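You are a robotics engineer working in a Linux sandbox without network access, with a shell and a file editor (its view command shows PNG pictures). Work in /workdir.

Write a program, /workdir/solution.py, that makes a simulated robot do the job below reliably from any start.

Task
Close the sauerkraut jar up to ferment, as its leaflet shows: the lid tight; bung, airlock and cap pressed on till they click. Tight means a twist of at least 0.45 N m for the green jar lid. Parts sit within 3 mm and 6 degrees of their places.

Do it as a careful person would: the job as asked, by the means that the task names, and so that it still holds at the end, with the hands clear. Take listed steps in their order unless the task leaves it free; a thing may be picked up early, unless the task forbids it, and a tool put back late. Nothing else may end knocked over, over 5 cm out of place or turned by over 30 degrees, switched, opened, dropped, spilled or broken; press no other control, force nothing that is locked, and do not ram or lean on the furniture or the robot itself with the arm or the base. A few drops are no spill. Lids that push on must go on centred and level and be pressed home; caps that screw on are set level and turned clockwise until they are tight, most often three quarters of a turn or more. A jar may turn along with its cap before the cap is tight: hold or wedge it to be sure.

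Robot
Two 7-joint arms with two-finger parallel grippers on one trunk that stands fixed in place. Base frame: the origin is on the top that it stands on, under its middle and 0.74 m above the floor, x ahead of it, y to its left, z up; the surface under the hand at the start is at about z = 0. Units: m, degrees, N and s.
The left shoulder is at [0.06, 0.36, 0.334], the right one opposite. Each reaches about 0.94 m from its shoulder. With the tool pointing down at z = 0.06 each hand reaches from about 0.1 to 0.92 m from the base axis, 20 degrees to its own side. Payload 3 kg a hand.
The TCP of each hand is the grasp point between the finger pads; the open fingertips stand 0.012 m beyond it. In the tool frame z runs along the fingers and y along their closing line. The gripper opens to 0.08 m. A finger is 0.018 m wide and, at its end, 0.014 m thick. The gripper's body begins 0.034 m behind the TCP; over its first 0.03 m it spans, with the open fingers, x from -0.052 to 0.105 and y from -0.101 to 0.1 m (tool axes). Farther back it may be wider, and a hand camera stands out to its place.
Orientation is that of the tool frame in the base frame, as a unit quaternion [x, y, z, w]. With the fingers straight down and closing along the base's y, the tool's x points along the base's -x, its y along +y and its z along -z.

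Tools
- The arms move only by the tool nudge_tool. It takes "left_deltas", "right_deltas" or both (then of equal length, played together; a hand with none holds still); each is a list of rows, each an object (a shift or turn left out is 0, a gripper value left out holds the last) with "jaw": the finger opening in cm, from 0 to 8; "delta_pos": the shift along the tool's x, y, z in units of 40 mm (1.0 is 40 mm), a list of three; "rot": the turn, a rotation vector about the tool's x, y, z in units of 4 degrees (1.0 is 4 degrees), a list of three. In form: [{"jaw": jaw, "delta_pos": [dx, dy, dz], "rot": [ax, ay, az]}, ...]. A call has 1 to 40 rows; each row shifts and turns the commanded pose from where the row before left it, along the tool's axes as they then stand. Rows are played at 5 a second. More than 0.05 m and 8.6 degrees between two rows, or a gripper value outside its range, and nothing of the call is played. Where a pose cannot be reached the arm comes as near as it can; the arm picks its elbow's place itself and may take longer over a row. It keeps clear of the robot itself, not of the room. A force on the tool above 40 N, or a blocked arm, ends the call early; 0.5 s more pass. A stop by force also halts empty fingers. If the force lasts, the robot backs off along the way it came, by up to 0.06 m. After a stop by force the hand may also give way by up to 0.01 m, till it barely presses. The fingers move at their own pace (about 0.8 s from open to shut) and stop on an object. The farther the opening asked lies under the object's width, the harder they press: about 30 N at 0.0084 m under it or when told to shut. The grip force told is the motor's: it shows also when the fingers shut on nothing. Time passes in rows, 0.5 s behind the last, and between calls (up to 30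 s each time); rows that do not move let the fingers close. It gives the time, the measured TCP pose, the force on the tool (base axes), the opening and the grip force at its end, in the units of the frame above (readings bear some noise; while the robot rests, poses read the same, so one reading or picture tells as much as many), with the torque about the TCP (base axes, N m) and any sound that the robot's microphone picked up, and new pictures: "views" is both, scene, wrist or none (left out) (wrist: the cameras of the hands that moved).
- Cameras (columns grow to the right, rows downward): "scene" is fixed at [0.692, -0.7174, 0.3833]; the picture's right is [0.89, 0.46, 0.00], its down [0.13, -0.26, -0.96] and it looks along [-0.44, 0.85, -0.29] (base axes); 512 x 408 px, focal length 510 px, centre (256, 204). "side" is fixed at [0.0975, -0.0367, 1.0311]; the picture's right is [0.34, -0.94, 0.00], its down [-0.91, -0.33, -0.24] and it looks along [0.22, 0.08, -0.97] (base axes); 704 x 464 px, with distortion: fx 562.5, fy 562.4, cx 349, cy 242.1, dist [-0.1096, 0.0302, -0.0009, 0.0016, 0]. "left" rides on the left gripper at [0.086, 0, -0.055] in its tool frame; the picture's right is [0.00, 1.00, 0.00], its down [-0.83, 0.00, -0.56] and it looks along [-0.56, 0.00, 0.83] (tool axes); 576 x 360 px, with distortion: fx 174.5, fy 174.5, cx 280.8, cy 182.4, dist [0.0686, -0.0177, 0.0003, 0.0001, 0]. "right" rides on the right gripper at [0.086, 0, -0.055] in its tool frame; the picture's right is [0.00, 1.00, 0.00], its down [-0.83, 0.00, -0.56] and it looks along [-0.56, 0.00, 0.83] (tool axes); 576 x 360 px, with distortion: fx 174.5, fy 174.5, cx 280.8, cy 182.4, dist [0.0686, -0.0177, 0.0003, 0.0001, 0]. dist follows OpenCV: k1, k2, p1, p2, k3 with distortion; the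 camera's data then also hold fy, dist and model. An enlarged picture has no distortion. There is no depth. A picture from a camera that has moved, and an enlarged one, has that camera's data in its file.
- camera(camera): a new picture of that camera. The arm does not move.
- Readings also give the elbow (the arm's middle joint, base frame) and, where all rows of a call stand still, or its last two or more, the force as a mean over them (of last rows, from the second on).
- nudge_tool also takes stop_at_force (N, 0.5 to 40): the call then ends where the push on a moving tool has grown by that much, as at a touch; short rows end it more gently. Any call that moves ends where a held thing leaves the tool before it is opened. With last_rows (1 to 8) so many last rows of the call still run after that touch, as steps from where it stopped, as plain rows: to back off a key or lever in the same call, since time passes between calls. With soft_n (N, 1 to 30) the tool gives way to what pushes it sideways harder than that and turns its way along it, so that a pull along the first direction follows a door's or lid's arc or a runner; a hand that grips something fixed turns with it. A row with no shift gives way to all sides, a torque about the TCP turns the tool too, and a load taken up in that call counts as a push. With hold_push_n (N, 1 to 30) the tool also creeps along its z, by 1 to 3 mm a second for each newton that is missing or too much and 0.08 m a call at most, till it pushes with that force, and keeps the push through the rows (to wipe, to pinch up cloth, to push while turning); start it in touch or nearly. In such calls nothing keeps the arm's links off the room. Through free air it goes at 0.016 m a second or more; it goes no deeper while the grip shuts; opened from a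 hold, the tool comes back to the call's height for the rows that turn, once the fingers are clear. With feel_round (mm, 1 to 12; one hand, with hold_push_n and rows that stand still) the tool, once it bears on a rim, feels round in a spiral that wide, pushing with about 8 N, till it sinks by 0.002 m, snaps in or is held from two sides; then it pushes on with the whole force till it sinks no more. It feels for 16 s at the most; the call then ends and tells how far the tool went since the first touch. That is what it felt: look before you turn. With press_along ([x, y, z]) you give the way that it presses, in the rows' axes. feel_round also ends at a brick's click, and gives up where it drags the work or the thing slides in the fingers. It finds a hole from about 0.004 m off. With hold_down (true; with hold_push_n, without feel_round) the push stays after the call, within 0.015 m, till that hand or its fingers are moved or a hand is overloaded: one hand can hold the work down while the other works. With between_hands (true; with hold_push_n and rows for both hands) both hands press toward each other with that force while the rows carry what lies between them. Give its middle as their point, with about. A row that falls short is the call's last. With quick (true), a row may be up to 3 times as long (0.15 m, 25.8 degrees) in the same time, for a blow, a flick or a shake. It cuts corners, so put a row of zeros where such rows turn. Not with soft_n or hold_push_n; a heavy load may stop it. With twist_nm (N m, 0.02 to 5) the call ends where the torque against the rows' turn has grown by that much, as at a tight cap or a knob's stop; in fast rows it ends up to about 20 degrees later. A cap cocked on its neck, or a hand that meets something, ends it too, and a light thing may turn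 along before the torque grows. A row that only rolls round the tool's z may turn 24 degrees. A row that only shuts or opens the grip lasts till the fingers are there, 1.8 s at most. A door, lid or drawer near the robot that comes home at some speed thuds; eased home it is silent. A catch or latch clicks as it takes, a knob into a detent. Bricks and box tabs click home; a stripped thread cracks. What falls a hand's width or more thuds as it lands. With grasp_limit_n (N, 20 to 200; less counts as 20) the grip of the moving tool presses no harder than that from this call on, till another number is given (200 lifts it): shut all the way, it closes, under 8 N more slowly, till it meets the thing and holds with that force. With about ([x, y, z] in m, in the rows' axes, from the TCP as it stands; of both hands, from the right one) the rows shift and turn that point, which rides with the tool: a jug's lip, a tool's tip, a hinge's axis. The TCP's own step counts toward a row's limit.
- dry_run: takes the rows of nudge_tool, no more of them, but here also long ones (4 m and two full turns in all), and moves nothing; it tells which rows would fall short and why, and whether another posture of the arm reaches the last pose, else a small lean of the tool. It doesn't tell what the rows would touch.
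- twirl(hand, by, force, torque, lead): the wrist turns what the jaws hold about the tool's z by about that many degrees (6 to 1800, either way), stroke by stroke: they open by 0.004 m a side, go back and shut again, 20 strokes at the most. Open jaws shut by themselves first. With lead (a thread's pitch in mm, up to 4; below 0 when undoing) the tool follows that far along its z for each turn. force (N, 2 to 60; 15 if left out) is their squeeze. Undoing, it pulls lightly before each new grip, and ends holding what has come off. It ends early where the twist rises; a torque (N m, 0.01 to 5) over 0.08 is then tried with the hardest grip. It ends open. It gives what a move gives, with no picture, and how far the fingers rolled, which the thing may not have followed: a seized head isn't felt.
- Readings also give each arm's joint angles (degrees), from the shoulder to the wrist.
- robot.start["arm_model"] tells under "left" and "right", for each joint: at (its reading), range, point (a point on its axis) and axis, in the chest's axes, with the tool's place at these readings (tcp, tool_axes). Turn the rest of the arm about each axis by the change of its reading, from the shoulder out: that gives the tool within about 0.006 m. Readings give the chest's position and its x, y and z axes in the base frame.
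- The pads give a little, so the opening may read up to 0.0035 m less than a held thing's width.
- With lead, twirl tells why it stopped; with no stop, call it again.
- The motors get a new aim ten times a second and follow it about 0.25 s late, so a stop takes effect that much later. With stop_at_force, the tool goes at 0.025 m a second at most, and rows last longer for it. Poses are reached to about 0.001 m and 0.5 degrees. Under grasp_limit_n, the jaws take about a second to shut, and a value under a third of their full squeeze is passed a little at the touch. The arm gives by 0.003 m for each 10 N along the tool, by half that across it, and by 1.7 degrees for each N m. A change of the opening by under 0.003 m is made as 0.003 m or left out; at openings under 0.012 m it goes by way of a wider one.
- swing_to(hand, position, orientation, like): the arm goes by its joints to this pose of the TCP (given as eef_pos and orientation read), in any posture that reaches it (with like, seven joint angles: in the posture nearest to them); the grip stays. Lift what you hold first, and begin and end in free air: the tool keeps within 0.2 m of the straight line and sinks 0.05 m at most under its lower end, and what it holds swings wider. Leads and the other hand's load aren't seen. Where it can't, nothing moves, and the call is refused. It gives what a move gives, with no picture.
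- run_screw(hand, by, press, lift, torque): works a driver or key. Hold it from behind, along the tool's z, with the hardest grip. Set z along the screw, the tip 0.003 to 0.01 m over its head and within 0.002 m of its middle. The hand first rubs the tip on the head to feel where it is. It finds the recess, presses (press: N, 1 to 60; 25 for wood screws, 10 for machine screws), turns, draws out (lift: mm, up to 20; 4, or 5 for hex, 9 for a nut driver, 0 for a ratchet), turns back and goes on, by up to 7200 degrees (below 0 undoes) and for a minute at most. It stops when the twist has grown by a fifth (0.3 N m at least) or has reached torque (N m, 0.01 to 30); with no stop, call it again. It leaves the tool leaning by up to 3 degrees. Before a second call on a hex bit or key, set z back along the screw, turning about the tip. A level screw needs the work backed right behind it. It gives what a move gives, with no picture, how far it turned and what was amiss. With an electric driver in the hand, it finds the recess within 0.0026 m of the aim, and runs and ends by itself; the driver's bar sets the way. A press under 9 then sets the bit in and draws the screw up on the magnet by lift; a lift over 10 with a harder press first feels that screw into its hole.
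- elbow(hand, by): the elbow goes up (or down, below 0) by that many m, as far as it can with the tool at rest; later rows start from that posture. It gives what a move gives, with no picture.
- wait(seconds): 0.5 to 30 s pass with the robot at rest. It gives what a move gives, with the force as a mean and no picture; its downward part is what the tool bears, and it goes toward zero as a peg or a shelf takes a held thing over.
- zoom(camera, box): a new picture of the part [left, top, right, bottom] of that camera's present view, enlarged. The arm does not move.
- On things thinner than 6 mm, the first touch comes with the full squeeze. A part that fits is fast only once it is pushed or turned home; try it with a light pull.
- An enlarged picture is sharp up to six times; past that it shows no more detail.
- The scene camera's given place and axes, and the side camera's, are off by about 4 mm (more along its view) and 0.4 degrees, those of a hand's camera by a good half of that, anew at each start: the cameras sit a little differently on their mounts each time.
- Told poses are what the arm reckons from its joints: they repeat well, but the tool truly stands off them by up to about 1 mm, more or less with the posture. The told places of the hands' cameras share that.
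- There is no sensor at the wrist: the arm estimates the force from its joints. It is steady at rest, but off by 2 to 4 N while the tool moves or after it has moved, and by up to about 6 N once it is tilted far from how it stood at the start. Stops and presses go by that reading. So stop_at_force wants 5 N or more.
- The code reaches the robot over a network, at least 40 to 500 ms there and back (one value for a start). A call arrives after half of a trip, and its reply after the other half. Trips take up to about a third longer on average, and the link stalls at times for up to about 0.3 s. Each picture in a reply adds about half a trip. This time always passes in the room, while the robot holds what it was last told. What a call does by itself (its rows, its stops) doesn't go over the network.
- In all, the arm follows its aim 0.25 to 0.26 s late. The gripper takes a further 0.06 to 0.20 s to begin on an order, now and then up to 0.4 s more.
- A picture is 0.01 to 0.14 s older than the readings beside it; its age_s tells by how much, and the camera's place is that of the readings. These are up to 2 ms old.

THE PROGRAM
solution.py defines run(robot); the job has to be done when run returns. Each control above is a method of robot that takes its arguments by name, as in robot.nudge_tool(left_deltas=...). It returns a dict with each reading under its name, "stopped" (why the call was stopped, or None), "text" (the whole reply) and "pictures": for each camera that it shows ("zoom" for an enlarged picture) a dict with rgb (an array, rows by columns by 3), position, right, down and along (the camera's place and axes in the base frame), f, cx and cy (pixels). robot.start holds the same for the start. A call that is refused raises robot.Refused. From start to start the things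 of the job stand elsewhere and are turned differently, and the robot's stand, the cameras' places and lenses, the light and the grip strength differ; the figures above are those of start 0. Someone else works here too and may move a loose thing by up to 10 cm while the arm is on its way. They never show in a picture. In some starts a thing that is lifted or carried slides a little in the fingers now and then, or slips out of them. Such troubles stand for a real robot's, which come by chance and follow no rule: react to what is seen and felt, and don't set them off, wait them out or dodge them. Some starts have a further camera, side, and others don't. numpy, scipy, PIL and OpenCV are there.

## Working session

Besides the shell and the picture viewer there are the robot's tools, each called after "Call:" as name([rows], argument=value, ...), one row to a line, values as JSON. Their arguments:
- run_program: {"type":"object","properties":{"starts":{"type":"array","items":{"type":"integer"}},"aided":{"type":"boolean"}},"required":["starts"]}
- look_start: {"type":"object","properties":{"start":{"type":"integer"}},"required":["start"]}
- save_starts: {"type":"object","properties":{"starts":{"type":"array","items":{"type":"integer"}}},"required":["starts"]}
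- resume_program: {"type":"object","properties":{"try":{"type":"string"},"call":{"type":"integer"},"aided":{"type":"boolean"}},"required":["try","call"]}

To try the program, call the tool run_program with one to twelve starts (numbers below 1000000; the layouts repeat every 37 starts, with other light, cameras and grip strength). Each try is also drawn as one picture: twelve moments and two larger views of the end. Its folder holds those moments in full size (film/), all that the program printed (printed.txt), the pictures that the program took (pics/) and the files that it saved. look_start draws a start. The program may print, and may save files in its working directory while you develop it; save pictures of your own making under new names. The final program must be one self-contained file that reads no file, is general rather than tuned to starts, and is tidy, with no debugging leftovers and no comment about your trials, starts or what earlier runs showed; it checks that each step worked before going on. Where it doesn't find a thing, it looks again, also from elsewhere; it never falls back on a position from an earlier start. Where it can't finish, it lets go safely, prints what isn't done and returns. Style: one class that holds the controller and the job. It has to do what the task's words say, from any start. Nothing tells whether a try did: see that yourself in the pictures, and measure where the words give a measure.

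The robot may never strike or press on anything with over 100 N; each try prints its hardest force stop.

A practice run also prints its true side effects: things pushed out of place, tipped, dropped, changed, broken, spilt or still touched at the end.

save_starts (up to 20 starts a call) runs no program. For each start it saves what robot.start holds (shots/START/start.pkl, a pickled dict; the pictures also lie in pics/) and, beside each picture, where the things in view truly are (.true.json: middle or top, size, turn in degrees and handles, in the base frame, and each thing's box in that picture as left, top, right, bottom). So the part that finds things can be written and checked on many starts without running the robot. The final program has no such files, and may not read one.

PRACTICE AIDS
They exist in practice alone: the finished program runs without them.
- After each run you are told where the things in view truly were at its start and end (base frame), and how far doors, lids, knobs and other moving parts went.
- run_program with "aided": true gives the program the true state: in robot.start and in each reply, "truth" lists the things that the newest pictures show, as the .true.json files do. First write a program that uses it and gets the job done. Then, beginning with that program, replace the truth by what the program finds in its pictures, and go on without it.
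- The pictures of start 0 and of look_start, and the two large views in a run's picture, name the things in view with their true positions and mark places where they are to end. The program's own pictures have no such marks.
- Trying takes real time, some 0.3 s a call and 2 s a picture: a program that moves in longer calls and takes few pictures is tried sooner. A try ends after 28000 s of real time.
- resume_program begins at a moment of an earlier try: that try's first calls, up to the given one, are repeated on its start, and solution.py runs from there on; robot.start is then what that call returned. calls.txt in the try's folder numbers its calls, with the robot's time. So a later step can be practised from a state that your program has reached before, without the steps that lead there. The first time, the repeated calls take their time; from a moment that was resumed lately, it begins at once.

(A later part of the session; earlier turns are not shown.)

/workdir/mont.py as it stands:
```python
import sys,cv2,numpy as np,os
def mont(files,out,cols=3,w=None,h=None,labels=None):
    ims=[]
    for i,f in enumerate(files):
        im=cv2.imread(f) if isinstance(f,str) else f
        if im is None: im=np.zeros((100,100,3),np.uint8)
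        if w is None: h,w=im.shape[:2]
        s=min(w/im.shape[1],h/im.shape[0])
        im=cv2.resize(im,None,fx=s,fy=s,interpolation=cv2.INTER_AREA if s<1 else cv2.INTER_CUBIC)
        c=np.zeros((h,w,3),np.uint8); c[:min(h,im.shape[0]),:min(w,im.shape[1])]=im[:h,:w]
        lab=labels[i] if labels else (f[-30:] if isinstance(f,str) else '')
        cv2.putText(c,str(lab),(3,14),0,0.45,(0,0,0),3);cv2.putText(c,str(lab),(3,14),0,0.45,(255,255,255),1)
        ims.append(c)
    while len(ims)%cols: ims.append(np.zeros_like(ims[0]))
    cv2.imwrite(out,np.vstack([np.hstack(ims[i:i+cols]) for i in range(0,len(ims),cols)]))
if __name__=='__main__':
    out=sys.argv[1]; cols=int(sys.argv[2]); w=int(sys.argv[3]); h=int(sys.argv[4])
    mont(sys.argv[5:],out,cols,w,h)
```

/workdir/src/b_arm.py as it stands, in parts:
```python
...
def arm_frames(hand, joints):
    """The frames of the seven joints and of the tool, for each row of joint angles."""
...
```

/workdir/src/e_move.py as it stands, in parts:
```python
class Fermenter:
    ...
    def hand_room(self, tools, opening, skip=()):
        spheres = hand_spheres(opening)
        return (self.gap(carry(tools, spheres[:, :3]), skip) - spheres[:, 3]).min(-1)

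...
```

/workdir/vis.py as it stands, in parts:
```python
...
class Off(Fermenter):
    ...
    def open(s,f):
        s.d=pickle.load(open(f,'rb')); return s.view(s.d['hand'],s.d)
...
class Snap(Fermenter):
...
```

```bash
cd /workdir; ./sm 073 200 | grep -v "run down False" | grep -v "refused\|FINAL\|centred"; ./lg 073_start28 250 | grep -B12 -A22 "passed its limit" | head -70
```

```text
## 073_start24
[207 339] * TWIST True 20 2/16/2 18/13/3 1/14/2 42/15/2 59/19/1 58/20/1 47/20/3 62/24/4 47/26/5 55/26/1 64/25/3 56/25/0 z 139.1 jar -13 rel 337
[261 436] * LAY ANEW body
## 073_start25
[210 272] * TWIST True 8 16/11/2 24/13/0 35/16/0 64/21/2 38/20/3 54/22/1 73/25/3 61/25/1 z 139.4 jar -82 rel 285
## 073_start26
[220 323] * TWIST False 16 24/21/1 50/21/1 50/23/1 57/26/0 62/25/2 41/26/0 33/26/2 48/22/4 54/25/3 64/27/1 58/26/0 40/25/4 z 139.5 jar 174 rel 139
[250 360] * TWIST True 11 9/13/3 12/11/0 6/9/0 23/10/2 43/15/1 50/20/0 40/21/0 66/21/2 46/24/0 70/24/1 59/25/1 z 139.7 jar 161 rel 139
[264 378] !! MOVED bung [0.346, -0.169, 0.022] 0 -> [0.414, -0.18, 0.022] 0
[266 385] * TROUBLE Trouble('the bung is not where it was') 
## 073_start27
[41 44] !! MOVED guard [0.411, 0.411, 0.018] 0 -> [0.483, 0.417, 0.018] 0
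[44 50] * TROUBLE Trouble('the fingers did not close on the guard') 
[223 294] * TWIST True 8 28/12/0 25/15/1 16/21/4 32/23/2 36/23/3 59/24/1 72/25/2 91/25/1 z 139.3 jar 166 rel 69
## 073_start28
[94 136] !! MOVED leaflet [0.527, -0.042, 0.133] 0 -> [0.526, -0.036, 0.133] 0
[94 139]    swing_to right {'hand': 'right'} stopped (right hand): the force on the tool passed its limit at 146 N  [] F [ 1.3 -0.6  1.7] T [-0.03, -0.17, -0.03] at [ 502.6 -200.8  249.2]
[94 139] * TROUBLE Trouble('stopped (right hand): the force on the tool passed its limit at 146 N (the readings are from after the stop); the commanded pose is now the measured one') 
[105 163] !! MOVED leaflet [0.526, -0.036, 0.133] 0 -> [0.52, -0.008, 0.133] 0
[105 165]    swing_to right {'hand': 'right'} stopped (right hand): the force on the tool passed its limit at 190 N  [] F [-0.5 -1.2  1.5] T [0.08, -0.25, -0.05] at [ 492.1 -194.9  235. ]
[105 165] * TROUBLE Trouble('stopped (right hand): the force on the tool passed its limit at 190 N (the readings are from after the stop); the commanded pose is now the measured one') 
[272 412] * TWIST True 9 -25/10/1 -7/16/2 6/12/3 15/15/2 19/11/4 23/10/6 55/18/5 75/20/5 84/23/6 z 139.1 jar -113 rel 252
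[330 494] * LAY ANEW body
[343 548] !! MOVED body [0.292, -0.429, 0.028] 91 -> [0.284, -0.422, 0.018] 90
[421 666] * TROUBLE Trouble('the right arm has no free way') 
## 073_start29
[205 277] * TWIST True 9 18/13/5 14/13/5 34/13/0 41/15/1 56/20/1 71/22/2 39/23/1 64/24/1 69/24/1 z 139.6 jar -16 rel 62
[297 409] * LAY ANEW bell
[312 470] !! MOVED bell [0.422, -0.28, 0.022] 90 -> [0.412, -0.272, 0.01] 89
## 073_start30
[211 288] * TWIST True 6 14/12/4 30/11/3 29/16/2 49/22/4 60/20/1 76/23/2 z 139.3 jar -78 rel 218
[309 427] * LAY ANEW bell
[321 478] !! MOVED bell [0.38, -0.34, 0.019] 91 -> [0.375, -0.335, 0.01] 89
## 073_start32
[234 355] * TWIST True 8 26/12/1 21/18/2 22/20/3 21/21/0 54/20/2 58/21/3 72/21/1 84/24/1 z 139.4 jar 179 rel 119
## 073_start33
[201 298] * TWIST True 8 29/12/2 20/18/4 28/20/3 33/21/1 43/21/1 57/24/2 71/24/2 79/24/2 z 139.4 jar 64 rel 31
[221 332]     right {} stopped in row 1 (right hand): the held thing left the tool; the comma [] F [ 0.1 -0.9  0.1] T [0.1, 0.16, 0.12] at [ 315.2 -143.    35.3] 0.0154 29.0
[223 334] * TROUBLE Trouble('the fingers did not close on the bung') 
[236 357] * TROUBLE Trouble('the bung has slipped out of the fingers') 
[237 357] !! MOVED bung [0.316, -0.141, 0.04] 2 -> [0.331, -0.154, 0.021] 90
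[249 379]     right {} stopped in row 1 (right hand): the held thing left the tool; the comma [] F [-0.6 -0.8  1.1] T [0.15, -0.04, 0.05] at [ 335.3 -157.7   28.2] 0.0144 38.5
[250 380]     right {} stopped in row 1 (right hand): the held thing left the tool; the comma [] F [-0.7 -1.1  1.4] T [0.17, -0.05, 0.04] at [ 335.3 -157.7   28.1] 0.0179 2.8
[251 381] * TROUBLE Trouble('the fingers did not close on the bung') 
[265 405] * TROUBLE Trouble('the bung has slipped out of the fingers') 
## 073_start34
[214 311] * TWIST True 7 13/13/3 25/12/3 25/18/2 33/21/3 50/22/1 62/25/3 76/25/3 z 139.1 jar 23 rel 217
## 073_start35
[197 276] * TWIST True 6 10/11/2 18/12/2 39/13/0 54/17/1 59/21/1 75/23/0 z 139.3 jar -90 rel 207
## 073_start36
[152 200] * TROUBLE Trouble('the lid has slipped out of the fingers') 
[213 289]     left {} stopped in row 10 (left hand): the force on the tool passed its limit  [] F [-0.6  1.3  3.5] T [0.01, -0.09, 0.1] at [421.3  46.4 140.9]
[241 321] * TWIST True 8 18/12/0 15/15/1 27/12/0 21/17/2 34/19/2 49/23/1 64/26/2 82/25/1 z 139.2 jar -5 rel 78
[72 100] v32 seen_on_seat guard OK sup 0.86 fill 0.60 at [274.3 -38.9  97. ] tilt 0.2 err [-0.7  0.1 -1. ] 0 0.1s
[72 100] * off seat guard True [1.3 0.1 0.2]
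[72 100] * centre guard [0.5 1.1 0.1] true [1. 1.] 0
[84 116] v33 check_host jar OK sup 0.78 fill 0.60 at [274.3 -40.1  58.5] tilt 0.1 err [ 0.3 -0.1 -0.5] 0 0.1s
[85 116] v34 seen_on_seat guard OK sup 0.85 fill 0.60 at [274.1 -40.5  97.1] tilt 0.3 err [ 0.1  0.5 -0.9] 0 0.1s
[85 116] * off seat guard True [0.4 0.2 0.2]
[85 116] * centred guard [-0.2 -0.4  0.2] true [ 0. -1.] 0
[85 116] now guard [ 0 -1 98] t0
[85 116] === add weight
[90 125] v35 inspect weight OK sup 0.83 fill 0.47 at [148.  152.   23.5] tilt 0.2 err [ 0.   0.  -0.5] 0 0.9s
[90 125] take weight right tcp [ 0.  -0.  24.6] tilt 0 open 0.038 [ 39.7  23.4  38.3 132.3 -28.   32.2  -8. ]
[94 136] !! MOVED leaflet [0.527, -0.042, 0.133] 0 -> [0.526, -0.036, 0.133] 0
[94 139]    swing_to right {'hand': 'right'} stopped  hand): the force on the tool passed its limit at 146 N  F [ 1.3 -0.6  1.7] T [-0.03, -0.17, -0.03] at [ 502.6 -200.8  249.2]
[94 139] * TROUBLE Trouble('stopped  hand): the force on the tool passed its limit at 146 N (the readings are from after the stop); the commanded pose is now the measured one') 
[95 140] === add weight
[101 151] v36 inspect weight OK sup 0.79 fill 0.51 at [148.1 151.8  23.7] tilt 0.2 err [ 0.1 -0.2 -0.3] 0 1.0s
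[101 151] take weight right tcp [ 0.  -0.  24.6] tilt 0 open 0.038 [ 44.2  22.   34.1 132.6 -24.3  31.3 -14. ]
[105 163] !! MOVED leaflet [0.526, -0.036, 0.133] 0 -> [0.52, -0.008, 0.133] 0
[105 165]    swing_to right {'hand': 'right'} stopped  hand): the force on the tool passed its limit at 190 N  F [-0.5 -1.2  1.5] T [0.08, -0.25, -0.05] at [ 492.1 -194.9  235. ]
[105 165] * TROUBLE Trouble('stopped  hand): the force on the tool passed its limit at 190 N (the readings are from after the stop); the commanded pose is now the measured one') 
[106 167] === add weight
[111 177] v37 inspect weight OK sup 0.82 fill 0.52 at [148.2 152.1  23.5] tilt 0.2 err [ 0.2  0.1 -0.5] 0 0.9s
[111 177] take weight right tcp [-0.   0.  24.6] tilt 0 open 0.038 [ 41.6  22.8  36.5 132.4 -26.5  31.7  -8. ]
[118 194] v38 take weight OK sup 0.88 fill 0.58 at [147.4 152.7  24.3] tilt 0.2 err [-0.6  0.7  0.3] 0 0.1s
[123 205] held 0.0257 27.5
[127 209] v39 check_load weight OK sup 0.83 fill 1.00 at [274.1 -40.  160.6] tilt 0.0 err [0.1 1.  0.6] 0 0.4s
[127 209]   in hand moved [-0.2  0.3 -0.5] [0.1 0.1 0. ]
[128 209] v40 check_host guard OK sup 0.79 fill 0.60 at [274.1 -39.5  98.1] tilt 0.0 err [0.1 1.5 0.1] 0 0.1s
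[131 218] * let go [0.5 2.4 0. ]
[137 224] v41 check_host jar OK sup 0.76 fill 0.60 at [274.6 -38.9  59.3] tilt 0.2 err [0.6 1.1 0.3] 0 0.1s
[138 224] v42 seen_on_seat weight OK sup 0.91 fill 0.60 at [273.7 -39.8  99. ] tilt 0.2 err [0.7 1.2 1. ] 0 0.2s
[138 224] * off seat weight True [1.2 0.7 0.2]
[138 224] * centre weight [-0.9 -0.9  0.7] true [-1. -1.] 0
[150 240] v43 check_host jar OK sup 0.77 fill 0.60 at [274.3 -38.9  59.6] tilt 0.3 err [0.3 1.1 0.6] 0 0.1s
[151 240] v44 seen_on_seat weight OK sup 0.90 fill 0.60 at [274.5 -38.6  99.2] tilt 0.3 err [-0.5  1.4  1.2] 0 0.1s
[151 240] * off seat weight True [0.4 0.7 0.3]
[151 240] * centred weight [0.1 0.3 0.7] true [1. 0.] 0
[151 240] now guard [ 0  0 97] t0 weight [ 1  0 98] t0
[151 240] === add seal
[157 252] v45 inspect seal OK sup 0.97 fill 0.42 at [365.3 310.7  13.6] tilt 11.7 err [-0.7 -0.3 -0.4] 12 0.3s
[157 252] take seal left tcp [ 25.7 -32.7  16. ] tilt 0 open 0.0205 [  10.7   -2.9    3.4  166.1   38.3   19.2 -164. ]
[160 256] v46 take seal OK sup 0.95 fill 0.47 at [365.3 311.2  13.5] tilt 11.6 err [-0.7  0.2 -0.5] 12 0.1s
```

```bash
cd /workdir; grep leaflet runs/073_start28/log.txt | head -5 | cut -c1-200; awk '$1>=86 && $1<=118' runs/073_start28/swings.txt; sed -n '88,108p' runs/073_start28/calls.txt | cut -c1-260; cat > t11.py <<'E'
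from vis import *
s=Snap('runs/073_start28/s090_take_weight.pkl')
print(s.poses['leaflet'])
E
python t11.py; for f in runs/07[23]*/log.txt; do grep "leaflet OK" $f | cut -c1-140; done
```

```text
[7 9] v2 search leaflet OK sup 0.98 fill 0.70 at [529.2 -41.4   1.1] tilt 0.2 err [2.2 0.6 1.1] 0 0.1s
[94 136] !! MOVED leaflet [0.527, -0.042, 0.133] 0 -> [0.526, -0.036, 0.133] 0
[105 163] !! MOVED leaflet [0.526, -0.036, 0.133] 0 -> [0.52, -0.008, 0.133] 0
86 left [ 19.4  -5.5  41.2 150.2   4.2  46.6 -32.3] [ 17.2  -5.8  43.6 150.3   4.5  46.5 -32.3]
87 left [  35.1  -10.6   24.1  154.5    8.1   58.8 -101.1] [  34.6  -10.9   24.7  154.5    8.5   58.8 -101.5]
88 left [  53.1  -15.5    4.7  158.6   11.6   71.  -170. ] [  51.   -15.4    6.8  158.5   12.2   71.3 -170.6]
91 left [  -7.   -17.7    3.4  146.8    6.1   68.2 -107.8] [  -6.7  -17.7    3.   146.7    6.2   68.3 -107.8]
92 left [-65. -20.   0. 135.   0.  65. -45.] [-65.1 -19.9   0.1 134.9  -0.1  65.2 -44.9]
93 right [-24.3 -30.3   9.1 134.1 -19.7  72.1 -36.1] [-23.1 -30.3   8.2 134.1 -20.4  72.2 -35.9]
94 right [ 39.7  23.4  38.3 132.3 -28.   32.2  -8. ] [ 11.8   1.8  17.6 129.1 -29.5  68.8 -52. ]
96 right [-26.6 -11.3   8.8 129.3 -13.4  71.2 -51.2] [-25.7 -11.4   8.  129.4 -13.7  71.2 -50.9]
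97 right [-65. -20.   0. 135.   0.  65. -45.] [-65.  -19.9   0.1 135.    0.2  65.  -45.1]
98 left [  -5.7  -17.8    2.   146.8    5.5   68.2 -107.4] [  -4.9  -17.6    1.3  146.6    5.2   68.4 -107.2]
99 left [  53.5  -15.6    3.8  158.6   11.2   71.2 -170. ] [  53.2  -15.5    4.2  158.5   11.3   71.4 -170.2]
102 left [  -5.9  -17.8    2.1  146.8    5.7   68.2 -107.5] [  -6.5  -17.8    2.5  146.8    5.8   68.1 -107.7]
103 left [-65. -20.   0. 135.   0.  65. -45.] [-65.1 -20.1   0.1 135.1   0.1  64.8 -45.3]
104 right [-23.  -28.5   2.6 122.4  -7.   79.5 -39.6] [-23.6 -28.3   3.1 122.1  -6.6  79.7 -39.8]
105 right [ 44.2  22.   34.1 132.6 -24.3  31.3 -14. ] [  4.3  -2.4  20.8 135.4 -15.   56.7 -43.7]
107 right [-65. -20.   0. 135.   0.  65. -45.] [-65.5 -20.1   0.5 135.    0.   65.1 -44.9]
108 left [  -5.7  -17.8    1.9  146.8    5.6   68.  -107.7] [  -4.9  -17.9    1.1  147.     5.5   67.9 -107.6]
109 left [  53.5  -15.6    3.9  158.6   11.3   71.2 -170. ] [  53.   -15.7    4.6  158.6   11.4   71.2 -169.9]
112 left [  -6.1  -17.9    2.3  146.8    5.7   68.1 -107.5] [  -6.8  -17.9    2.7  146.8    6.1   68.2 -107.8]
113 left [-65. -20.   0. 135.   0.  65. -45.] [-64.9 -19.9   0.  134.8  -0.2  65.2 -44.8]
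114 right [-19.7 -10.6  11.1 132.2 -14.8  57.2 -33.4] [-19.6 -10.6  11.  132.2 -15.   57.2 -33.3]
115 right [ 26.   -1.3  21.6 129.4 -29.7  49.5 -21.7] [ 16.4  -1.4  31.3 129.5 -29.3  49.3 -21.8]
116 right [ 41.6  22.8  36.5 132.4 -26.5  31.7  -8. ] [ 41.9  22.7  36.4 132.5 -27.   31.7  -7.5]
88 123.7 s swing_to
89 124.9 s wait
90 125.0 s zoom
91 131.8 s swing_to
92 134.3 s swing_to
93 136.5 s swing_to
94 138.6 s swing_to
95 140.3 s nudge_tool
96 142.2 s swing_to
97 144.9 s swing_to
98 147.5 s swing_to
99 150.0 s swing_to
100 151.2 s wait
101 151.3 s zoom
102 158.3 s swing_to
103 160.9 s swing_to
104 163.1 s swing_to
105 165.0 s swing_to
106 167.4 s nudge_tool
107 170.4 s swing_to
108 173.0 s swing_to
[[ 1.   -0.   -0.    0.53]
 [ 0.    1.   -0.   -0.04]
 [ 0.    0.    1.    0.  ]
 [ 0.    0.    0.    1.  ]]
[7 9] v2 search leaflet OK sup 0.98 fill 0.76 at [ 589.3 -165.8    0.8] tilt 0.2 err [-0.7  1.2  0.8] 0 0.1s
[7 8] v2 search leaflet OK sup 0.92 fill 0.76 at [628.   30.8  -0.4] tilt 0.1 err [ 1.  -2.2 -0.4] 0 0.1s
[6 6] v2 search leaflet OK sup 0.93 fill 0.76 at [578.7 114.3  -0.7] tilt 0.1 err [-1.3 -2.7 -0.7] 0 0.1s
[7 8] v2 search leaflet OK sup 0.87 fill 0.77 at [626.   51.8  -0.1] tilt 0.0 err [ 1.  -0.2 -0.1] 0 0.1s
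[7 8] v2 search leaflet OK sup 0.99 fill 0.75 at [582.6  19.    0.3] tilt 0.1 err [-0.4 -2.   0.3] 0 0.1s
[7 8] v2 search leaflet OK sup 0.92 fill 0.68 at [629.  209.3   0.3] tilt 0.1 err [ 1.  -1.7  0.3] 0 0.1s
[7 7] v2 search leaflet OK sup 0.91 fill 0.77 at [572.   29.6   0.6] tilt 0.1 err [ 0.  -0.4  0.6] 0 0.1s
[7 7] v2 search leaflet OK sup 0.97 fill 0.72 at [557.7  47.7   0.4] tilt 0.3 err [-0.3  2.7  0.4] 0 0.1s
[7 7] v2 search leaflet OK sup 0.99 fill 0.78 at [640.7  27.3  -0.3] tilt 0.1 err [-0.3 -0.7 -0.3] 0 0.1s
[7 9] v2 search leaflet OK sup 0.98 fill 0.74 at [607.3  22.9  -1. ] tilt 0.2 err [-1.7 -0.1 -1. ] 0 0.1s
[7 8] v2 search leaflet OK sup 0.99 fill 0.65 at [584.7 -12.7  -0.8] tilt 0.1 err [ 1.7 -1.7 -0.8] 0 0.1s
[7 8] v2 search leaflet OK sup 0.93 fill 0.73 at [619.2 -71.8   0.1] tilt 0.2 err [ 1.2 -0.8  0.1] 0 0.1s
[7 8] v2 search leaflet OK sup 0.97 fill 0.75 at [639.2   5.2   0.1] tilt 0.2 err [ 1.2 -1.8  0.1] 0 0.1s
[6 5] v2 search leaflet OK sup 0.92 fill 0.79 at [622.8  85.3  -0.1] tilt 0.1 err [-1.2 -0.7 -0.1] 0 0.1s
[7 8] v2 search leaflet OK sup 0.98 fill 0.75 at [637.9 -36.3  -0.4] tilt 0.2 err [-1.1  0.7 -0.4] 0 0.1s
[7 8] v2 search leaflet OK sup 0.99 fill 0.77 at [626.3  -4.9  -0.3] tilt 0.1 err [-1.7  0.1 -0.3] 0 0.1s
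[7 9] v2 search leaflet OK sup 0.98 fill 0.70 at [529.2 -41.4   1.1] tilt 0.2 err [2.2 0.6 1.1] 0 0.1s
[6 6] v2 search leaflet OK sup 0.91 fill 0.74 at [628.8 170.5   0.1] tilt 0.1 err [-1.2 -1.5  0.1] 0 0.1s
[7 8] v2 search leaflet OK sup 0.96 fill 0.76 at [633.7  53.5  -0.4] tilt 0.0 err [ 0.7  0.5 -0.4] 0 0.1s
[7 8] v2 search leaflet OK sup 0.97 fill 0.77 at [583.3   6.1   0.3] tilt 0.1 err [0.3 1.1 0.3] 0 0.1s
[6 6] v2 search leaflet OK sup 0.92 fill 0.75 at [584.8 101.4   0.1] tilt 0.2 err [ 0.8 -0.6  0.1] 0 0.0s
[6 6] v2 search leaflet OK sup 0.91 fill 0.73 at [576.4 105.   -0.7] tilt 0.1 err [ 0.4 -2.  -0.7] 0 0.1s
[7 8] v2 search leaflet OK sup 0.97 fill 0.78 at [631.5 -13.7   0.4] tilt 0.1 err [ 0.5 -1.7  0.4] 0 0.1s
[7 7] v2 search leaflet OK sup 0.84 fill 0.77 at [619.1  67.    0.2] tilt 0.0 err [1.1 1.  0.2] 0 0.1s
```

```bash
cd /workdir; cat > t12.py <<'E'
from vis import *
import re
rows=[]
for f in sorted(glob.glob('runs/0[67]*/swings.txt')):
    if not os.path.exists(f.replace('swings','calls')): continue
    C={}
    for l in open(f.replace('swings','calls')):
        m=re.match(r'(\d+) ([\d.]+) s (\w+)',l)
        if m: C[int(m[1])]=(float(m[2]),m[3])
    last={}
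    for l in open(f):
        m=re.match(r'(\d+) (left|right) \[([^\]]*)\] \[([^\]]*)\]',l)
        n,h=int(m[1]),m[2]; like=np.array(m[3].split(),float); q=np.array(m[4].split(),float)
        if h in last and last[h][0]==n-1 and n in C and C[n][1]=='swing_to' and C[n-1][1]=='swing_to':
            a=last[h][1]; P=arm_frames(h,np.linspace(a,q,21))[:,7,:3,3]; d=P[-1]-P[0]
            t=np.clip((P-P[0])@d/(d@d+1e-9),0,1); bulge=np.linalg.norm(P-P[0]-t[:,None]*d,axis=1).max()
            sink=min(P[0,2],P[-1,2])-P[:,2].min()
            rows.append((f[5:-11],n,h,C[n][0]-C[n-1][0],np.abs(q-a).max(),np.linalg.norm(np.diff(P,axis=0),axis=1).sum(),bulge,sink,np.abs(q-like).max(),a,q))
        last[h]=(n,q)
pickle.dump(rows,open('sw.pkl','wb'))
A=np.array([r[3:9] for r in rows]); print(len(A))
import matplotlib; matplotlib.use('Agg'); import matplotlib.pyplot as plt
fig,ax=plt.subplots(1,3,figsize=(17,6))
ax[0].scatter(A[:,1],A[:,0],c=A[:,3],s=6,cmap='jet'); ax[1].scatter(A[:,2],A[:,0],c=A[:,3],s=6,cmap='jet'); ax[2].scatter(A[:,3],A[:,0],c=A[:,4],s=6,cmap='jet'); plt.tight_layout(); plt.savefig('m.png',dpi=80)
print((A[:,3]>0.2).sum(),(A[:,3]>0.15).sum(),(A[:,4]>0.05).sum(),(A[:,4]>0.03).sum(),np.percentile(A[:,5],[50,90,99,100]))
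E
python t12.py
```

```text
1518Traceback (most recent call last):
  File "/workdir/t12.py", line 22, in <module>
    import matplotlib; matplotlib.use('Agg'); import matplotlib.pyplot as plt
    ^^^^^^^^^^^^^^^^^
ModuleNotFoundError: No module named 'matplotlib'
```

View /workdir/m.png

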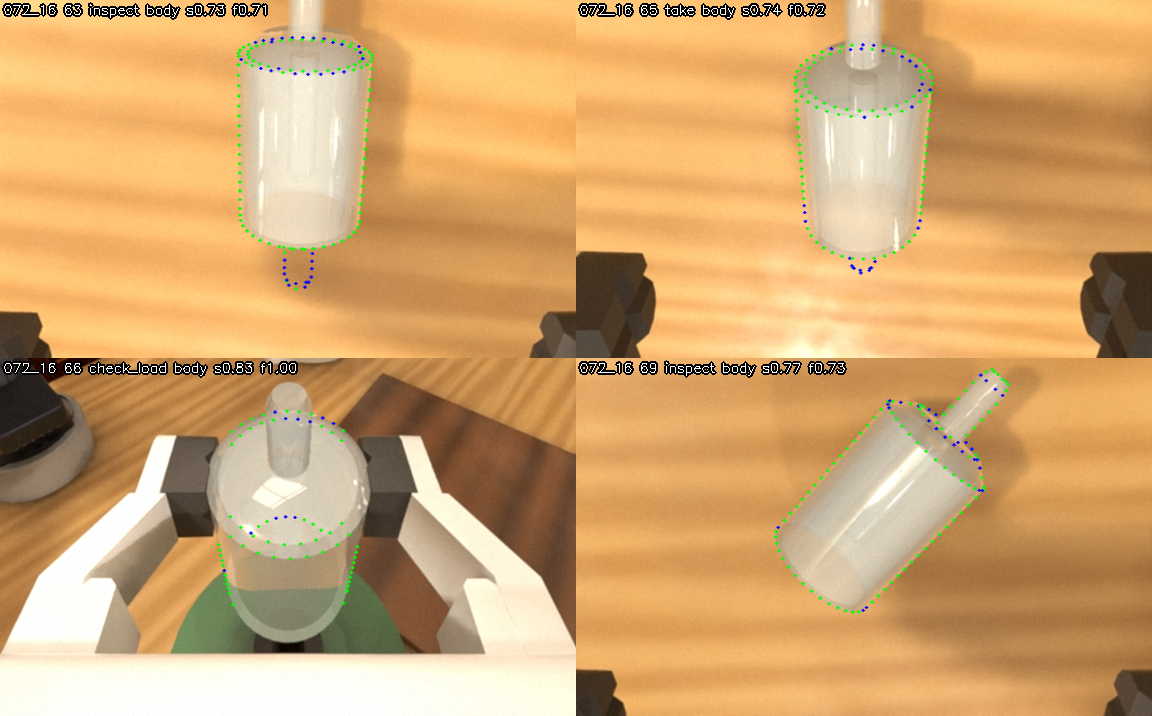

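```bash
cd /workdir; sed -i '/matplotlib/d;/^fig/d;/^ax/d' t12.py; python t12.py; cat > t13.py <<'E'
from vis import *
rows=pickle.load(open('sw.pkl','rb')); A=np.array([r[3:9] for r in rows]); run=np.array([r[0] for r in rows])
D=np.array([np.abs(r[10]-r[9]) for r in rows])
im=np.full((600,1500,3),255,np.uint8)
# per-run offset
feat=np.c_[A[:,1]]
res=A[:,0]-A[:,1]/45
for k in set(run): res[run==k]-=np.percentile(res[run==k],30)
for i,(x,sc) in enumerate(((A[:,1],6),(A[:,2],450),(A[:,3],1800))):
    for a,b in zip(x,res): cv2.circle(im,(int(i*500+10+a*sc),int(500-b*100)),2,(200,0,0),-1)
    cv2.line(im,(i*500,0),(i*500,600),(0,0,0))
cv2.imwrite('m.png',im)
for i in np.argsort(-res)[:28]: r=rows[i]; print(r[0],r[1],r[2],'%.1f res %.1f dq %.0f len %.2f bulge %.2f sink %.2f off %.0f'%(r[3],res[i],*r[4:9]),np.int32(r[9]),np.int32(r[10]))
E
python t13.py
```

```text
1518
1 2 0 1 [ 1.2   4.93 13.8  44.  ]
063_start5 315 right 3.5 res 1.3 dq 41 len 0.33 bulge 0.04 sink 0.00 off 0 [ 21 -11  20 163  10  11  49] [ 13  11 -20 146   0  52  82]
072_start20 343 right 2.3 res 1.3 dq 11 len 0.14 bulge 0.00 sink 0.00 off 29 [ 46  -2   1 124 -11  43  -3] [ 50  -1   5 132   0  48 -14]
067_start0 368 left 2.7 res 1.2 dq 28 len 0.30 bulge 0.02 sink 0.00 off 0 [ 56  45  11  77 -18  75 -37] [ 28  22  14  99 -15  79 -34]
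071_start19 22 right 3.1 res 1.2 dq 46 len 0.37 bulge 0.04 sink 0.00 off 0 [-19 -23   2 133   1  75 -17] [-65 -20   0 135   0  65 -44]
073_start30 22 right 3.0 res 1.1 dq 45 len 0.36 bulge 0.04 sink 0.00 off 0 [-19 -23   3 133   2  75 -17] [-65 -20   0 135   0  65 -45]
067_start9 304 left 3.1 res 1.1 dq 53 len 0.43 bulge 0.05 sink 0.00 off 0 [-11  -4   0 133  -7  56 -32] [-65 -19   0 135   0  64 -45]
073_start25 275 right 3.4 res 1.1 dq 65 len 0.34 bulge 0.06 sink 0.02 off 0 [ 10   2  11 142  16  37 -30] [  0  26  37 125  80  77  33]
067_start8 77 right 3.6 res 1.1 dq 64 len 0.97 bulge 0.20 sink 0.00 off 1 [-20 -23   8 121 -15  67 -43] [ 43  25  30 126 -23  33 -38]
073_start29 216 right 2.8 res 1.1 dq 38 len 0.42 bulge 0.05 sink 0.00 off 6 [-22 -10  15 146   0  48 -26] [ 15   0  35 157  -2  33  -7]
067_start6 251 left 3.1 res 1.1 dq 43 len 0.48 bulge 0.06 sink 0.00 off 0 [-25 -12  21 140   2  51 -88] [-64 -19   0 134   0  65 -44]
067_start0 398 left 3.2 res 1.1 dq 54 len 0.56 bulge 0.06 sink 0.00 off 4 [ 51  26 -22  87  -1  65 -49] [ -2   3 -15 111   0  65 -47]
073_start25 306 left 3.0 res 1.1 dq 48 len 0.39 bulge 0.04 sink 0.00 off 0 [ 30 -16   8 140  -2  58 -17] [-17 -18   4 137  -1  62 -31]
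072_start19 218 left 3.2 res 1.1 dq 56 len 0.49 bulge 0.07 sink 0.00 off 0 [ -9 -15   6 143   2  51 -89] [-64 -19   0 134   0  65 -45]
063_start8 115 right 3.4 res 1.1 dq 56 len 0.49 bulge 0.07 sink 0.00 off 0 [ -9 -13   6 144   1  48 -83] [-64 -19   0 134   0  65 -44]
067_start0 384 left 2.8 res 1.1 dq 37 len 0.56 bulge 0.07 sink 0.00 off 6 [ 20  26  37  87 -41  85 -31] [-16   3  13 111 -20  75 -38]
071_start16 22 right 3.2 res 1.1 dq 46 len 0.37 bulge 0.04 sink 0.00 off 0 [-19 -23   2 133   2  75 -17] [-65 -20   0 135   0  65 -44]
071_start16 85 right 2.9 res 1.1 dq 33 len 0.45 bulge 0.05 sink 0.00 off 6 [-28 -11  12 132  -6  54 -51] [  4  -2  28 128 -12  43 -58]
072_start18 21 right 2.9 res 1.1 dq 46 len 0.37 bulge 0.04 sink 0.00 off 0 [-19 -23   2 133   2  75 -17] [-65 -20   0 135   0  65 -45]
072_start22 2 left 3.1 res 1.0 dq 45 len 0.39 bulge 0.04 sink 0.00 off 0 [-19  -8   2 123   0  65  -7] [-65 -19   0 134   0  65 -44]
067_start8 114 right 3.3 res 1.0 dq 53 len 0.49 bulge 0.07 sink 0.00 off 0 [-11 -13   9 144   2  49 -72] [-65 -20   0 135   0  64 -44]
071_start12 2 left 2.6 res 1.0 dq 35 len 0.31 bulge 0.03 sink 0.00 off 0 [-30 -12   3 129   0  62 -17] [-65 -20   0 135   0  65 -44]
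072_start22 24 right 3.1 res 1.0 dq 46 len 0.37 bulge 0.04 sink 0.00 off 0 [-19 -23   2 133   2  75 -17] [-65 -20   0 135   0  65 -45]
073_start33 210 left 3.4 res 1.0 dq 63 len 0.47 bulge 0.06 sink 0.00 off 0 [ -1 -18  -2 147   0  51 -87] [-65 -20   0 135   0  64 -45]
072_start19 2 left 2.8 res 1.0 dq 40 len 0.34 bulge 0.03 sink 0.00 off 0 [-25  -9   1 124   0  65 -14] [-65 -19   0 134   0  65 -45]
072_start7 405 right 3.3 res 1.0 dq 57 len 0.46 bulge 0.06 sink 0.00 off 0 [ -8 -15   1 137   0  57 -41] [-65 -20   0 135   0  64 -45]
072_start10 2 left 3.0 res 1.0 dq 49 len 0.44 bulge 0.05 sink 0.00 off 0 [-15  -3   0 115   0  68  -5] [-65 -19   0 135   0  64 -45]
063_start8 40 right 3.3 res 1.0 dq 54 len 0.49 bulge 0.06 sink 0.00 off 0 [-11 -16   6 126   4  74  -5] [-65 -20   0 135   0  65 -44]
073_start27 382 right 3.0 res 1.0 dq 52 len 0.47 bulge 0.06 sink 0.00 off 0 [-12 -17   8 140   2  57 -41] [-65 -20   0 135   0  64 -45]
```

View /workdir/m.png

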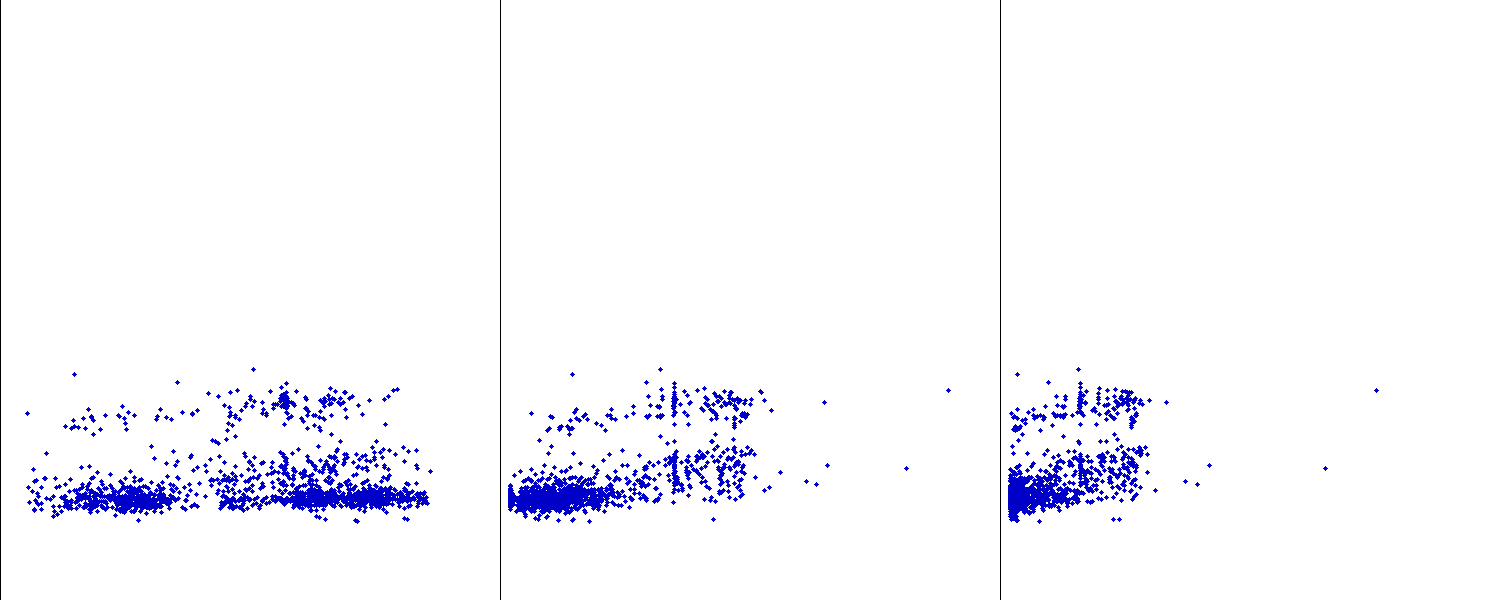

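```bash
cd /workdir; cat > t14.py <<'E'
from vis import *
import re
s=Snap('runs/073_start28/s090_take_weight.pkl')
for a,q,stop in (([-23.1,-30.3,8.2,134.1,-20.4,72.2,-35.9],[39.7,23.4,38.3,132.3,-28,32.2,-8],[11.8,1.8,17.6,129.1,-29.5,68.8,-52]),([-23.6,-28.3,3.1,122.1,-6.6,79.7,-39.8],[44.2,22,34.1,132.6,-24.3,31.3,-14],[4.3,-2.4,20.8,135.4,-15,56.7,-43.7])):
    Q=np.linspace(a,q,21); F=arm_frames('right',Q); P=F[:,7,:3,3]; d=P[-1]-P[0]
    t=np.clip((P-P[0])@d/(d@d+1e-9),0,1); print('bulge',np.linalg.norm(P-P[0]-t[:,None]*d,axis=1).max(),'room',s.hand_room(F[:,7],0.08).min(),'at stop',s.hand_room(arm_frames('right',stop)[:,7],0.08),'nearest on line',np.linalg.norm(P-arm_frames('right',stop)[0,7,:3,3],axis=1).min())
R=[]
for f in sorted(glob.glob('runs/07*/swings.txt')):
    for l in open(f):
        m=re.match(r'(\d+) (left|right) \[([^\]]*)\] \[([^\]]*)\]',l)
        like=np.array(m[3].split(),float); q=np.array(m[4].split(),float); F=arm_frames(m[2],np.array([like,q]))
        R.append((np.linalg.norm(F[0,3,:3,3]-F[1,3,:3,3]),f[5:-11],m[1],like,q))
R.sort(key=lambda r:-r[0]); print(len(R),np.percentile([r[0] for r in R],[50,90,99])*1000)
for r in R[:14]: print('%.0f'%(r[0]*1000),r[1],r[2],np.int32(r[3]),np.int32(r[4]))
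E
python t14.py
```

```text
bulge 0.21692546338352142 room 0.021677324749519278 at stop [0.] nearest on line 0.04739038040423938
bulge 0.23549091287271293 room 0.021463735593955965 at stop [-0.] nearest on line 0.09744804734091739
2399 [1.34 3.6  5.8 ]
141 073_start28 105 [ 44  22  34 132 -24  31 -14] [  4  -2  20 135 -15  56 -43]
128 073_start28 94 [ 39  23  38 132 -28  32  -8] [ 11   1  17 129 -29  68 -52]
23 073_start28 287 [  87  -46  -62  146  -75   67 -100] [  84  -42  -61  146  -73   64 -100]
11 073_start32 299 [ -20   19   58  148  118   -3 -150] [ -22   21   59  146  123   -5 -157]
11 072_start12 264 [ 94  16 -63 125  53  78  31] [ 90  14 -59 125  51  77  32]
11 072_start12 263 [106  25 -61 141  42  35  24] [104  23 -59 141  39  35  25]
10 073_start32 290 [ -28   19   68  153  136  -26 -200] [ -31   20   72  154  132  -27 -195]
8 072_start17 190 [ 78 -29 -24 166 -18  41 -50] [ 76 -28 -22 166 -16  41 -51]
8 072_start17 189 [  85  -31  -32  166  -24   42 -101] [  84  -30  -30  166  -22   42 -103]
8 072_start20 301 [ 12  18  57 128 -83  43 -46] [ 15  17  54 128 -82  42 -46]
7 072_start17 172 [ 51 -27   6 167   4  40  52] [ 49 -27   9 167   6  40  50]
7 072_start17 191 [ 72 -28 -17 166 -12  40   1] [ 70 -27 -14 166 -10  40   0]
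7 073_start34 156 [   5  -18   11  159   14   52 -157] [   8  -18    7  159   12   52 -156]
7 072_start18 343 [ -8  17  60 152 142 -24 -62] [ -6  16  58 151 144 -23 -63]
```

```bash
cd /workdir; ./lg 073_start33 230 | sed -n '/=== add bung/,/=== add body/p' | head -48; ./lg 073_start36 230 | grep -B3 -A6 "passed its limit";  ./lg 073_start26 230 | grep "grip lid\|run down\|TWIST"
```

```text
[208 304] === add bung
[214 318] v52 inspect bung OK sup 0.90 fill 0.75 at [ 315.1 -142.9   22.3] tilt 0.2 err [-0.9  0.1  0.3] 0 1.0s
[214 318] take bung right tcp [-0. -0. 25.] tilt 0 open 0.0378 [ 33.8  -4.6   7.2 167.8   2.4  16.7 -20. ]
[217 324] v53 take bung OK sup 0.91 fill 0.81 at [ 315.4 -143.1   22.1] tilt 0.4 err [-0.6 -0.1  0.1] 0 0.1s
[221 332]     right {} stopped in row 1  hand): the held thing left the tool; the comma F [ 0.1 -0.9  0.1] T [0.1, 0.16, 0.12] at [ 315.2 -143.    35.3] 0.0154 29.0
[223 334] * TROUBLE Trouble('the fingers did not close on the bung') 
[225 338] === add bung
[228 341] v54 inspect bung OK sup 0.91 fill 0.77 at [ 316.1 -142.8   22.6] tilt 0.2 err [0.1 0.2 0.6] 0 0.9s
[228 341] take bung right tcp [-0. -0. 25.] tilt 0 open 0.0378 [ 34.4  -4.6   6.4 167.8   2.   16.7 -56. ]
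[231 348] v55 take bung OK sup 0.90 fill 0.84 at [ 316.  -143.2   22.3] tilt 0.3 err [ 0.  -0.2  0.3] 0 0.1s
[236 357] * TROUBLE Trouble('the bung has slipped out of the fingers') 
[237 357] !! MOVED bung [0.316, -0.141, 0.04] 2 -> [0.331, -0.154, 0.021] 90
[239 361] === add bung
[242 364] v56 inspect bung OK sup 0.58 fill 0.85 at [ 330.9 -154.    21. ] tilt 89.3 err [-0.1  0.  -0. ] 90 0.9s
[242 364] take bung right tcp [-6.  -0.3 18. ] tilt 60 open 0.0378 [  7.9   4.4  20.  154.6  35.   43.3  28. ]
[245 370] v57 take bung OK sup 0.78 fill 0.79 at [ 331.  -154.6   21.4] tilt 89.7 err [-0.  -0.6  0.4] 90 0.1s
[249 379]     right {} stopped in row 1  hand): the held thing left the tool; the comma F [-0.6 -0.8  1.1] T [0.15, -0.04, 0.05] at [ 335.3 -157.7   28.2] 0.0144 38.5
[250 380]     right {} stopped in row 1  hand): the held thing left the tool; the comma F [-0.7 -1.1  1.4] T [0.17, -0.05, 0.04] at [ 335.3 -157.7   28.1] 0.0179 2.8
[251 381] * TROUBLE Trouble('the fingers did not close on the bung') 
[253 384] === add bung
[256 387] v58 inspect bung OK sup 0.80 fill 0.68 at [ 331.  -155.    21.3] tilt 89.7 err [-0.  -0.   0.3] 90 1.0s
[256 387] take bung right tcp [-6.  -0.3 23. ] tilt 75 open 0.0378 [122.5   9.7 -85.6 159.   44.5  34.3  28. ]
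[260 396] v59 take bung OK sup 0.85 fill 0.66 at [ 331.3 -155.1   21.5] tilt 89.7 err [ 0.3 -0.1  0.5] 90 0.1s
[265 405] * TROUBLE Trouble('the bung has slipped out of the fingers') 
[267 408] === add bung
[271 414] v60 inspect bung OK sup 0.82 fill 0.73 at [ 332.3 -154.5   21.6] tilt 89.5 err [ 0.3 -0.5  0.6] 90 0.9s
[271 414] take bung right tcp [-6.  -0.3 23. ] tilt 75 open 0.0378 [124.   13.3 -86.2 158.8  50.9  36.   28. ]
[275 422] v61 take bung OK sup 0.87 fill 0.71 at [ 332.5 -154.4   21.7] tilt 89.7 err [ 0.5 -0.4  0.7] 90 0.1s
[280 432] held 0.0195 8.6
[285 440] v62 check_load bung OK sup 0.83 fill 1.00 at [260.9  48.9 185.3] tilt 0.5 err [ 0.9 -0.1  0.3] 0 0.3s
[285 440]   in hand moved [-0.8 -0.   0.5] [ 0.   0.2 -0.1]
[286 440] v63 check_host lid OK sup 0.85 fill 0.60 at [261.6  48.7 123.5] tilt 0.1 err [ 0.6 -0.3  0.5] 0 0.1s
[289 446]     right {'stop_at_force': 6} stopped in row 6  F F [-0.9 -0.4 -1. ] T [0.23, -0.29, -0.27] at [268.6  47.3 160.9]
[289 446] * let go [0.6 9.6 0.1]
[296 455] v64 check_host lid OK sup 0.87 fill 0.60 at [261.4  48.9 123.4] tilt 0.2 err [ 0.4 -0.1  0.4] 0 0.1s
[297 455] v65 seen_on_seat bung OK sup 0.79 fill 0.60 at [261.3  48.8 150.7] tilt 0.8 err [-0.7 -0.2 -0.3] 0 0.2s
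[297 455] * off seat bung True [0.3 9.3 0.9]
[306 469]     right {}  ['heard: snap'] F [ 0.6  0.8 18.9] T [0.14, 0.11, 0.05] at [260.6  48.5 166.8]
[306 469] * press [ 0.6  0.8 18.9] 0.9
[309 474] now guard [ 0 -1 97] t0 weight [ 0 -1 98] t0 bung [  0   0 142] t1
[309 474] === add body
[199 265] * off seat lid True [0.2 2.6 0.5]
[200 265] * grip lid 232 jar -3 rel 200
[210 282] !! GUARD [0. 0.]
[213 289]     left {} stopped in row 10  hand): the force on the tool passed its limit  F [-0.6  1.3  3.5] T [0.01, -0.09, 0.1] at [421.3  46.4 140.9]
[213 289] * run down False 136 [-0.6  1.3  3.5]
[219 296] v52 check_host jar OK sup 0.94 fill 0.60 at [420.5  45.8  59.5] tilt 0.2 err [-1.5 -0.2  0.5] 0 0.1s
[220 296] v53 seen_on_seat lid OK sup 0.93 fill 0.60 at [420.8  45.9 125.2] tilt 0.3 err [-1.2 -0.1  0.2] 0 0.2s
[220 296] * off seat lid True [0.2 1.2 0.3]
[221 296] * grip lid 136 jar -5 rel 294
[226 304]     left {'stop_at_force': 9} stopped in row 3  F F [-0.5 -0.1  1.3] T [0.05, -0.02, 0.13] at [420.6  45.8 141.1]
[169 245] * grip lid 540 jar -177 rel 313
[181 269] * run down False 233 [-2.8  4.3 17.6]
[189 276] * grip lid 233 jar -177 rel 260
[203 304] * run down True 0 [-2.1  3.1 12.4]
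[220 323] * TWIST False 16 24/21/1 50/21/1 50/23/1 57/26/0 62/25/2 41/26/0 33/26/2 48/22/4 54/25/3 64/27/1 58/26/0 40/25/4 z 139.5 jar 174 rel 139
[228 330] * grip lid 0 jar 173 rel 139
[238 347] * run down True 0 [-1.1 -1.  11.3]
[250 360] * TWIST True 11 9/13/3 12/11/0 6/9/0 23/10/2 43/15/1 50/20/0 40/21/0 66/21/2 46/24/0 70/24/1 59/25/1 z 139.7 jar 161 rel 139
```

```bash
cd /workdir; for f in runs/0[67]*/log.txt; do awk -v f=${f:5:12} '/\] take [a-z]* (left|right)/{k=$4; t=$0; sub(/.*tcp/,"",t); sub(/open.*/,"",t)} /held 0/{if(k=="bung") print f,k,t,$4,$5} /did not close on the bung|bung has slipped/{print f,"   FAIL",t,$0}' $f; done | cut -c1-150; grep -h "left the tool" runs/0[5-7]*/log.txt | sed 's/.*hand): //; s/; the comm.* at / /' | cut -c1-100 | head -30
```

```text
063_start1/l    FAIL  [-0.  0. 24.] tilt 0  [237 315] * TROUBLE Trouble('the bung has slipped out of the fingers') 
063_start1/l bung  [-2.5 -1.6 -1. ] tilt 135  0.0111 14.8
063_start1/l bung  [-3.   0.1 24. ] tilt 60  0.0195 7.8
063_start31/ bung  [ 0. -0. 25.] tilt 0  0.0196 7.0
063_start5/l bung  [ 0. -0. 24.] tilt 0  0.0206 11.0
063_start8/l bung  [-6.  -0.1 24. ] tilt 45  0.0204 8.0
067_start0/l bung  [ 0. -0. 25.] tilt 0  0.0199 6.2
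067_start1/l bung  [-0.  0. 25.] tilt 0  0.0195 7.6
067_start6/l bung  [ 0.  0. 25.] tilt 0  0.0204 7.5
067_start7/l    FAIL  [-0.  0. 25.] tilt 0  [254 373] * TROUBLE Trouble('the fingers did not close on the bung') 
067_start7/l bung  [-0.  0. 25.] tilt 0  0.0201 9.0
067_start8/l bung  [-6.  -0.1 24. ] tilt 45  0.0204 8.2
067_start9/l bung  [-0. -0. 24.] tilt 0  0.0194 8.4
072_start10/ bung  [-0. -0. 24.] tilt 0  0.02 9.2
072_start12/ bung  [-3.6 -4.8 24. ] tilt 0  0.0198 8.5
072_start14/ bung  [-0.  0. 25.] tilt 0  0.0193 7.6
072_start15/ bung  [ 0. -0. 25.] tilt 0  0.0197 9.5
072_start16/ bung  [ 0. -0. 25.] tilt 0  0.0202 7.7
072_start17/ bung  [-0. -0. 25.] tilt 0  0.0195 7.4
072_start18/ bung  [ 0.  0. 25.] tilt 0  0.02 9.0
072_start19/ bung  [ 0. -0. 25.] tilt 0  0.02 6.6
072_start20/ bung  [ 0. -0. 24.] tilt 0  0.02 9.5
072_start22/ bung  [ 0.  0. 24.] tilt 0  0.0204 10.3
072_start23/ bung  [ 0. -0. 25.] tilt 0  0.0204 11.1
072_start7/l bung  [-0. -0. 25.] tilt 0  0.0199 8.6
073_start24/ bung  [-0. -0. 25.] tilt 0  0.02 7.9
073_start25/ bung  [-0. -0. 25.] tilt 0  0.0196 9.0
073_start26/ bung  [-0.  0. 25.] tilt 0  0.0204 8.0
073_start27/ bung  [-0.  0. 25.] tilt 0  0.0198 7.1
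073_start28/ bung  [ 0. -0. 25.] tilt 0  0.0204 8.1
073_start29/ bung  [ 0. -0. 25.] tilt 0  0.0199 8.4
073_start30/ bung  [-0. -0. 25.] tilt 0  0.0198 11.5
073_start32/ bung  [ 0. -0. 25.] tilt 0  0.0201 6.0
073_start33/    FAIL  [-0. -0. 25.] tilt 0  [223 334] * TROUBLE Trouble('the fingers did not close on the bung') 
073_start33/    FAIL  [-0. -0. 25.] tilt 0  [236 357] * TROUBLE Trouble('the bung has slipped out of the fingers') 
073_start33/    FAIL  [-6.  -0.3 18. ] tilt 60  [251 381] * TROUBLE Trouble('the fingers did not close on the bung') 
073_start33/    FAIL  [-6.  -0.3 23. ] tilt 75  [265 405] * TROUBLE Trouble('the bung has slipped out of the fingers') 
073_start33/ bung  [-6.  -0.3 23. ] tilt 75  0.0195 8.6
073_start34/ bung  [-0.  0. 25.] tilt 0  0.0202 7.6
073_start35/ bung  [ 0. -0. 25.] tilt 0  0.0194 10.4
073_start36/ bung  [ 0. -0. 25.] tilt 0  0.0198 12.0
the held thing left the tool [ 212.8 -220.    35.2]
the held thing left the tool [ 212.1 -221.2   35. ]
the held thing left the tool [231.6  36.5 139.1] 0.0 30.3
the held thing left the tool [ 315.2 -143.    35.3] 0.0154 29.0
the held thing left the tool [ 335.3 -157.7   28.2] 0.0144 38.5
the held thing left the tool [ 335.3 -157.7   28.1] 0.0179 2.8
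```

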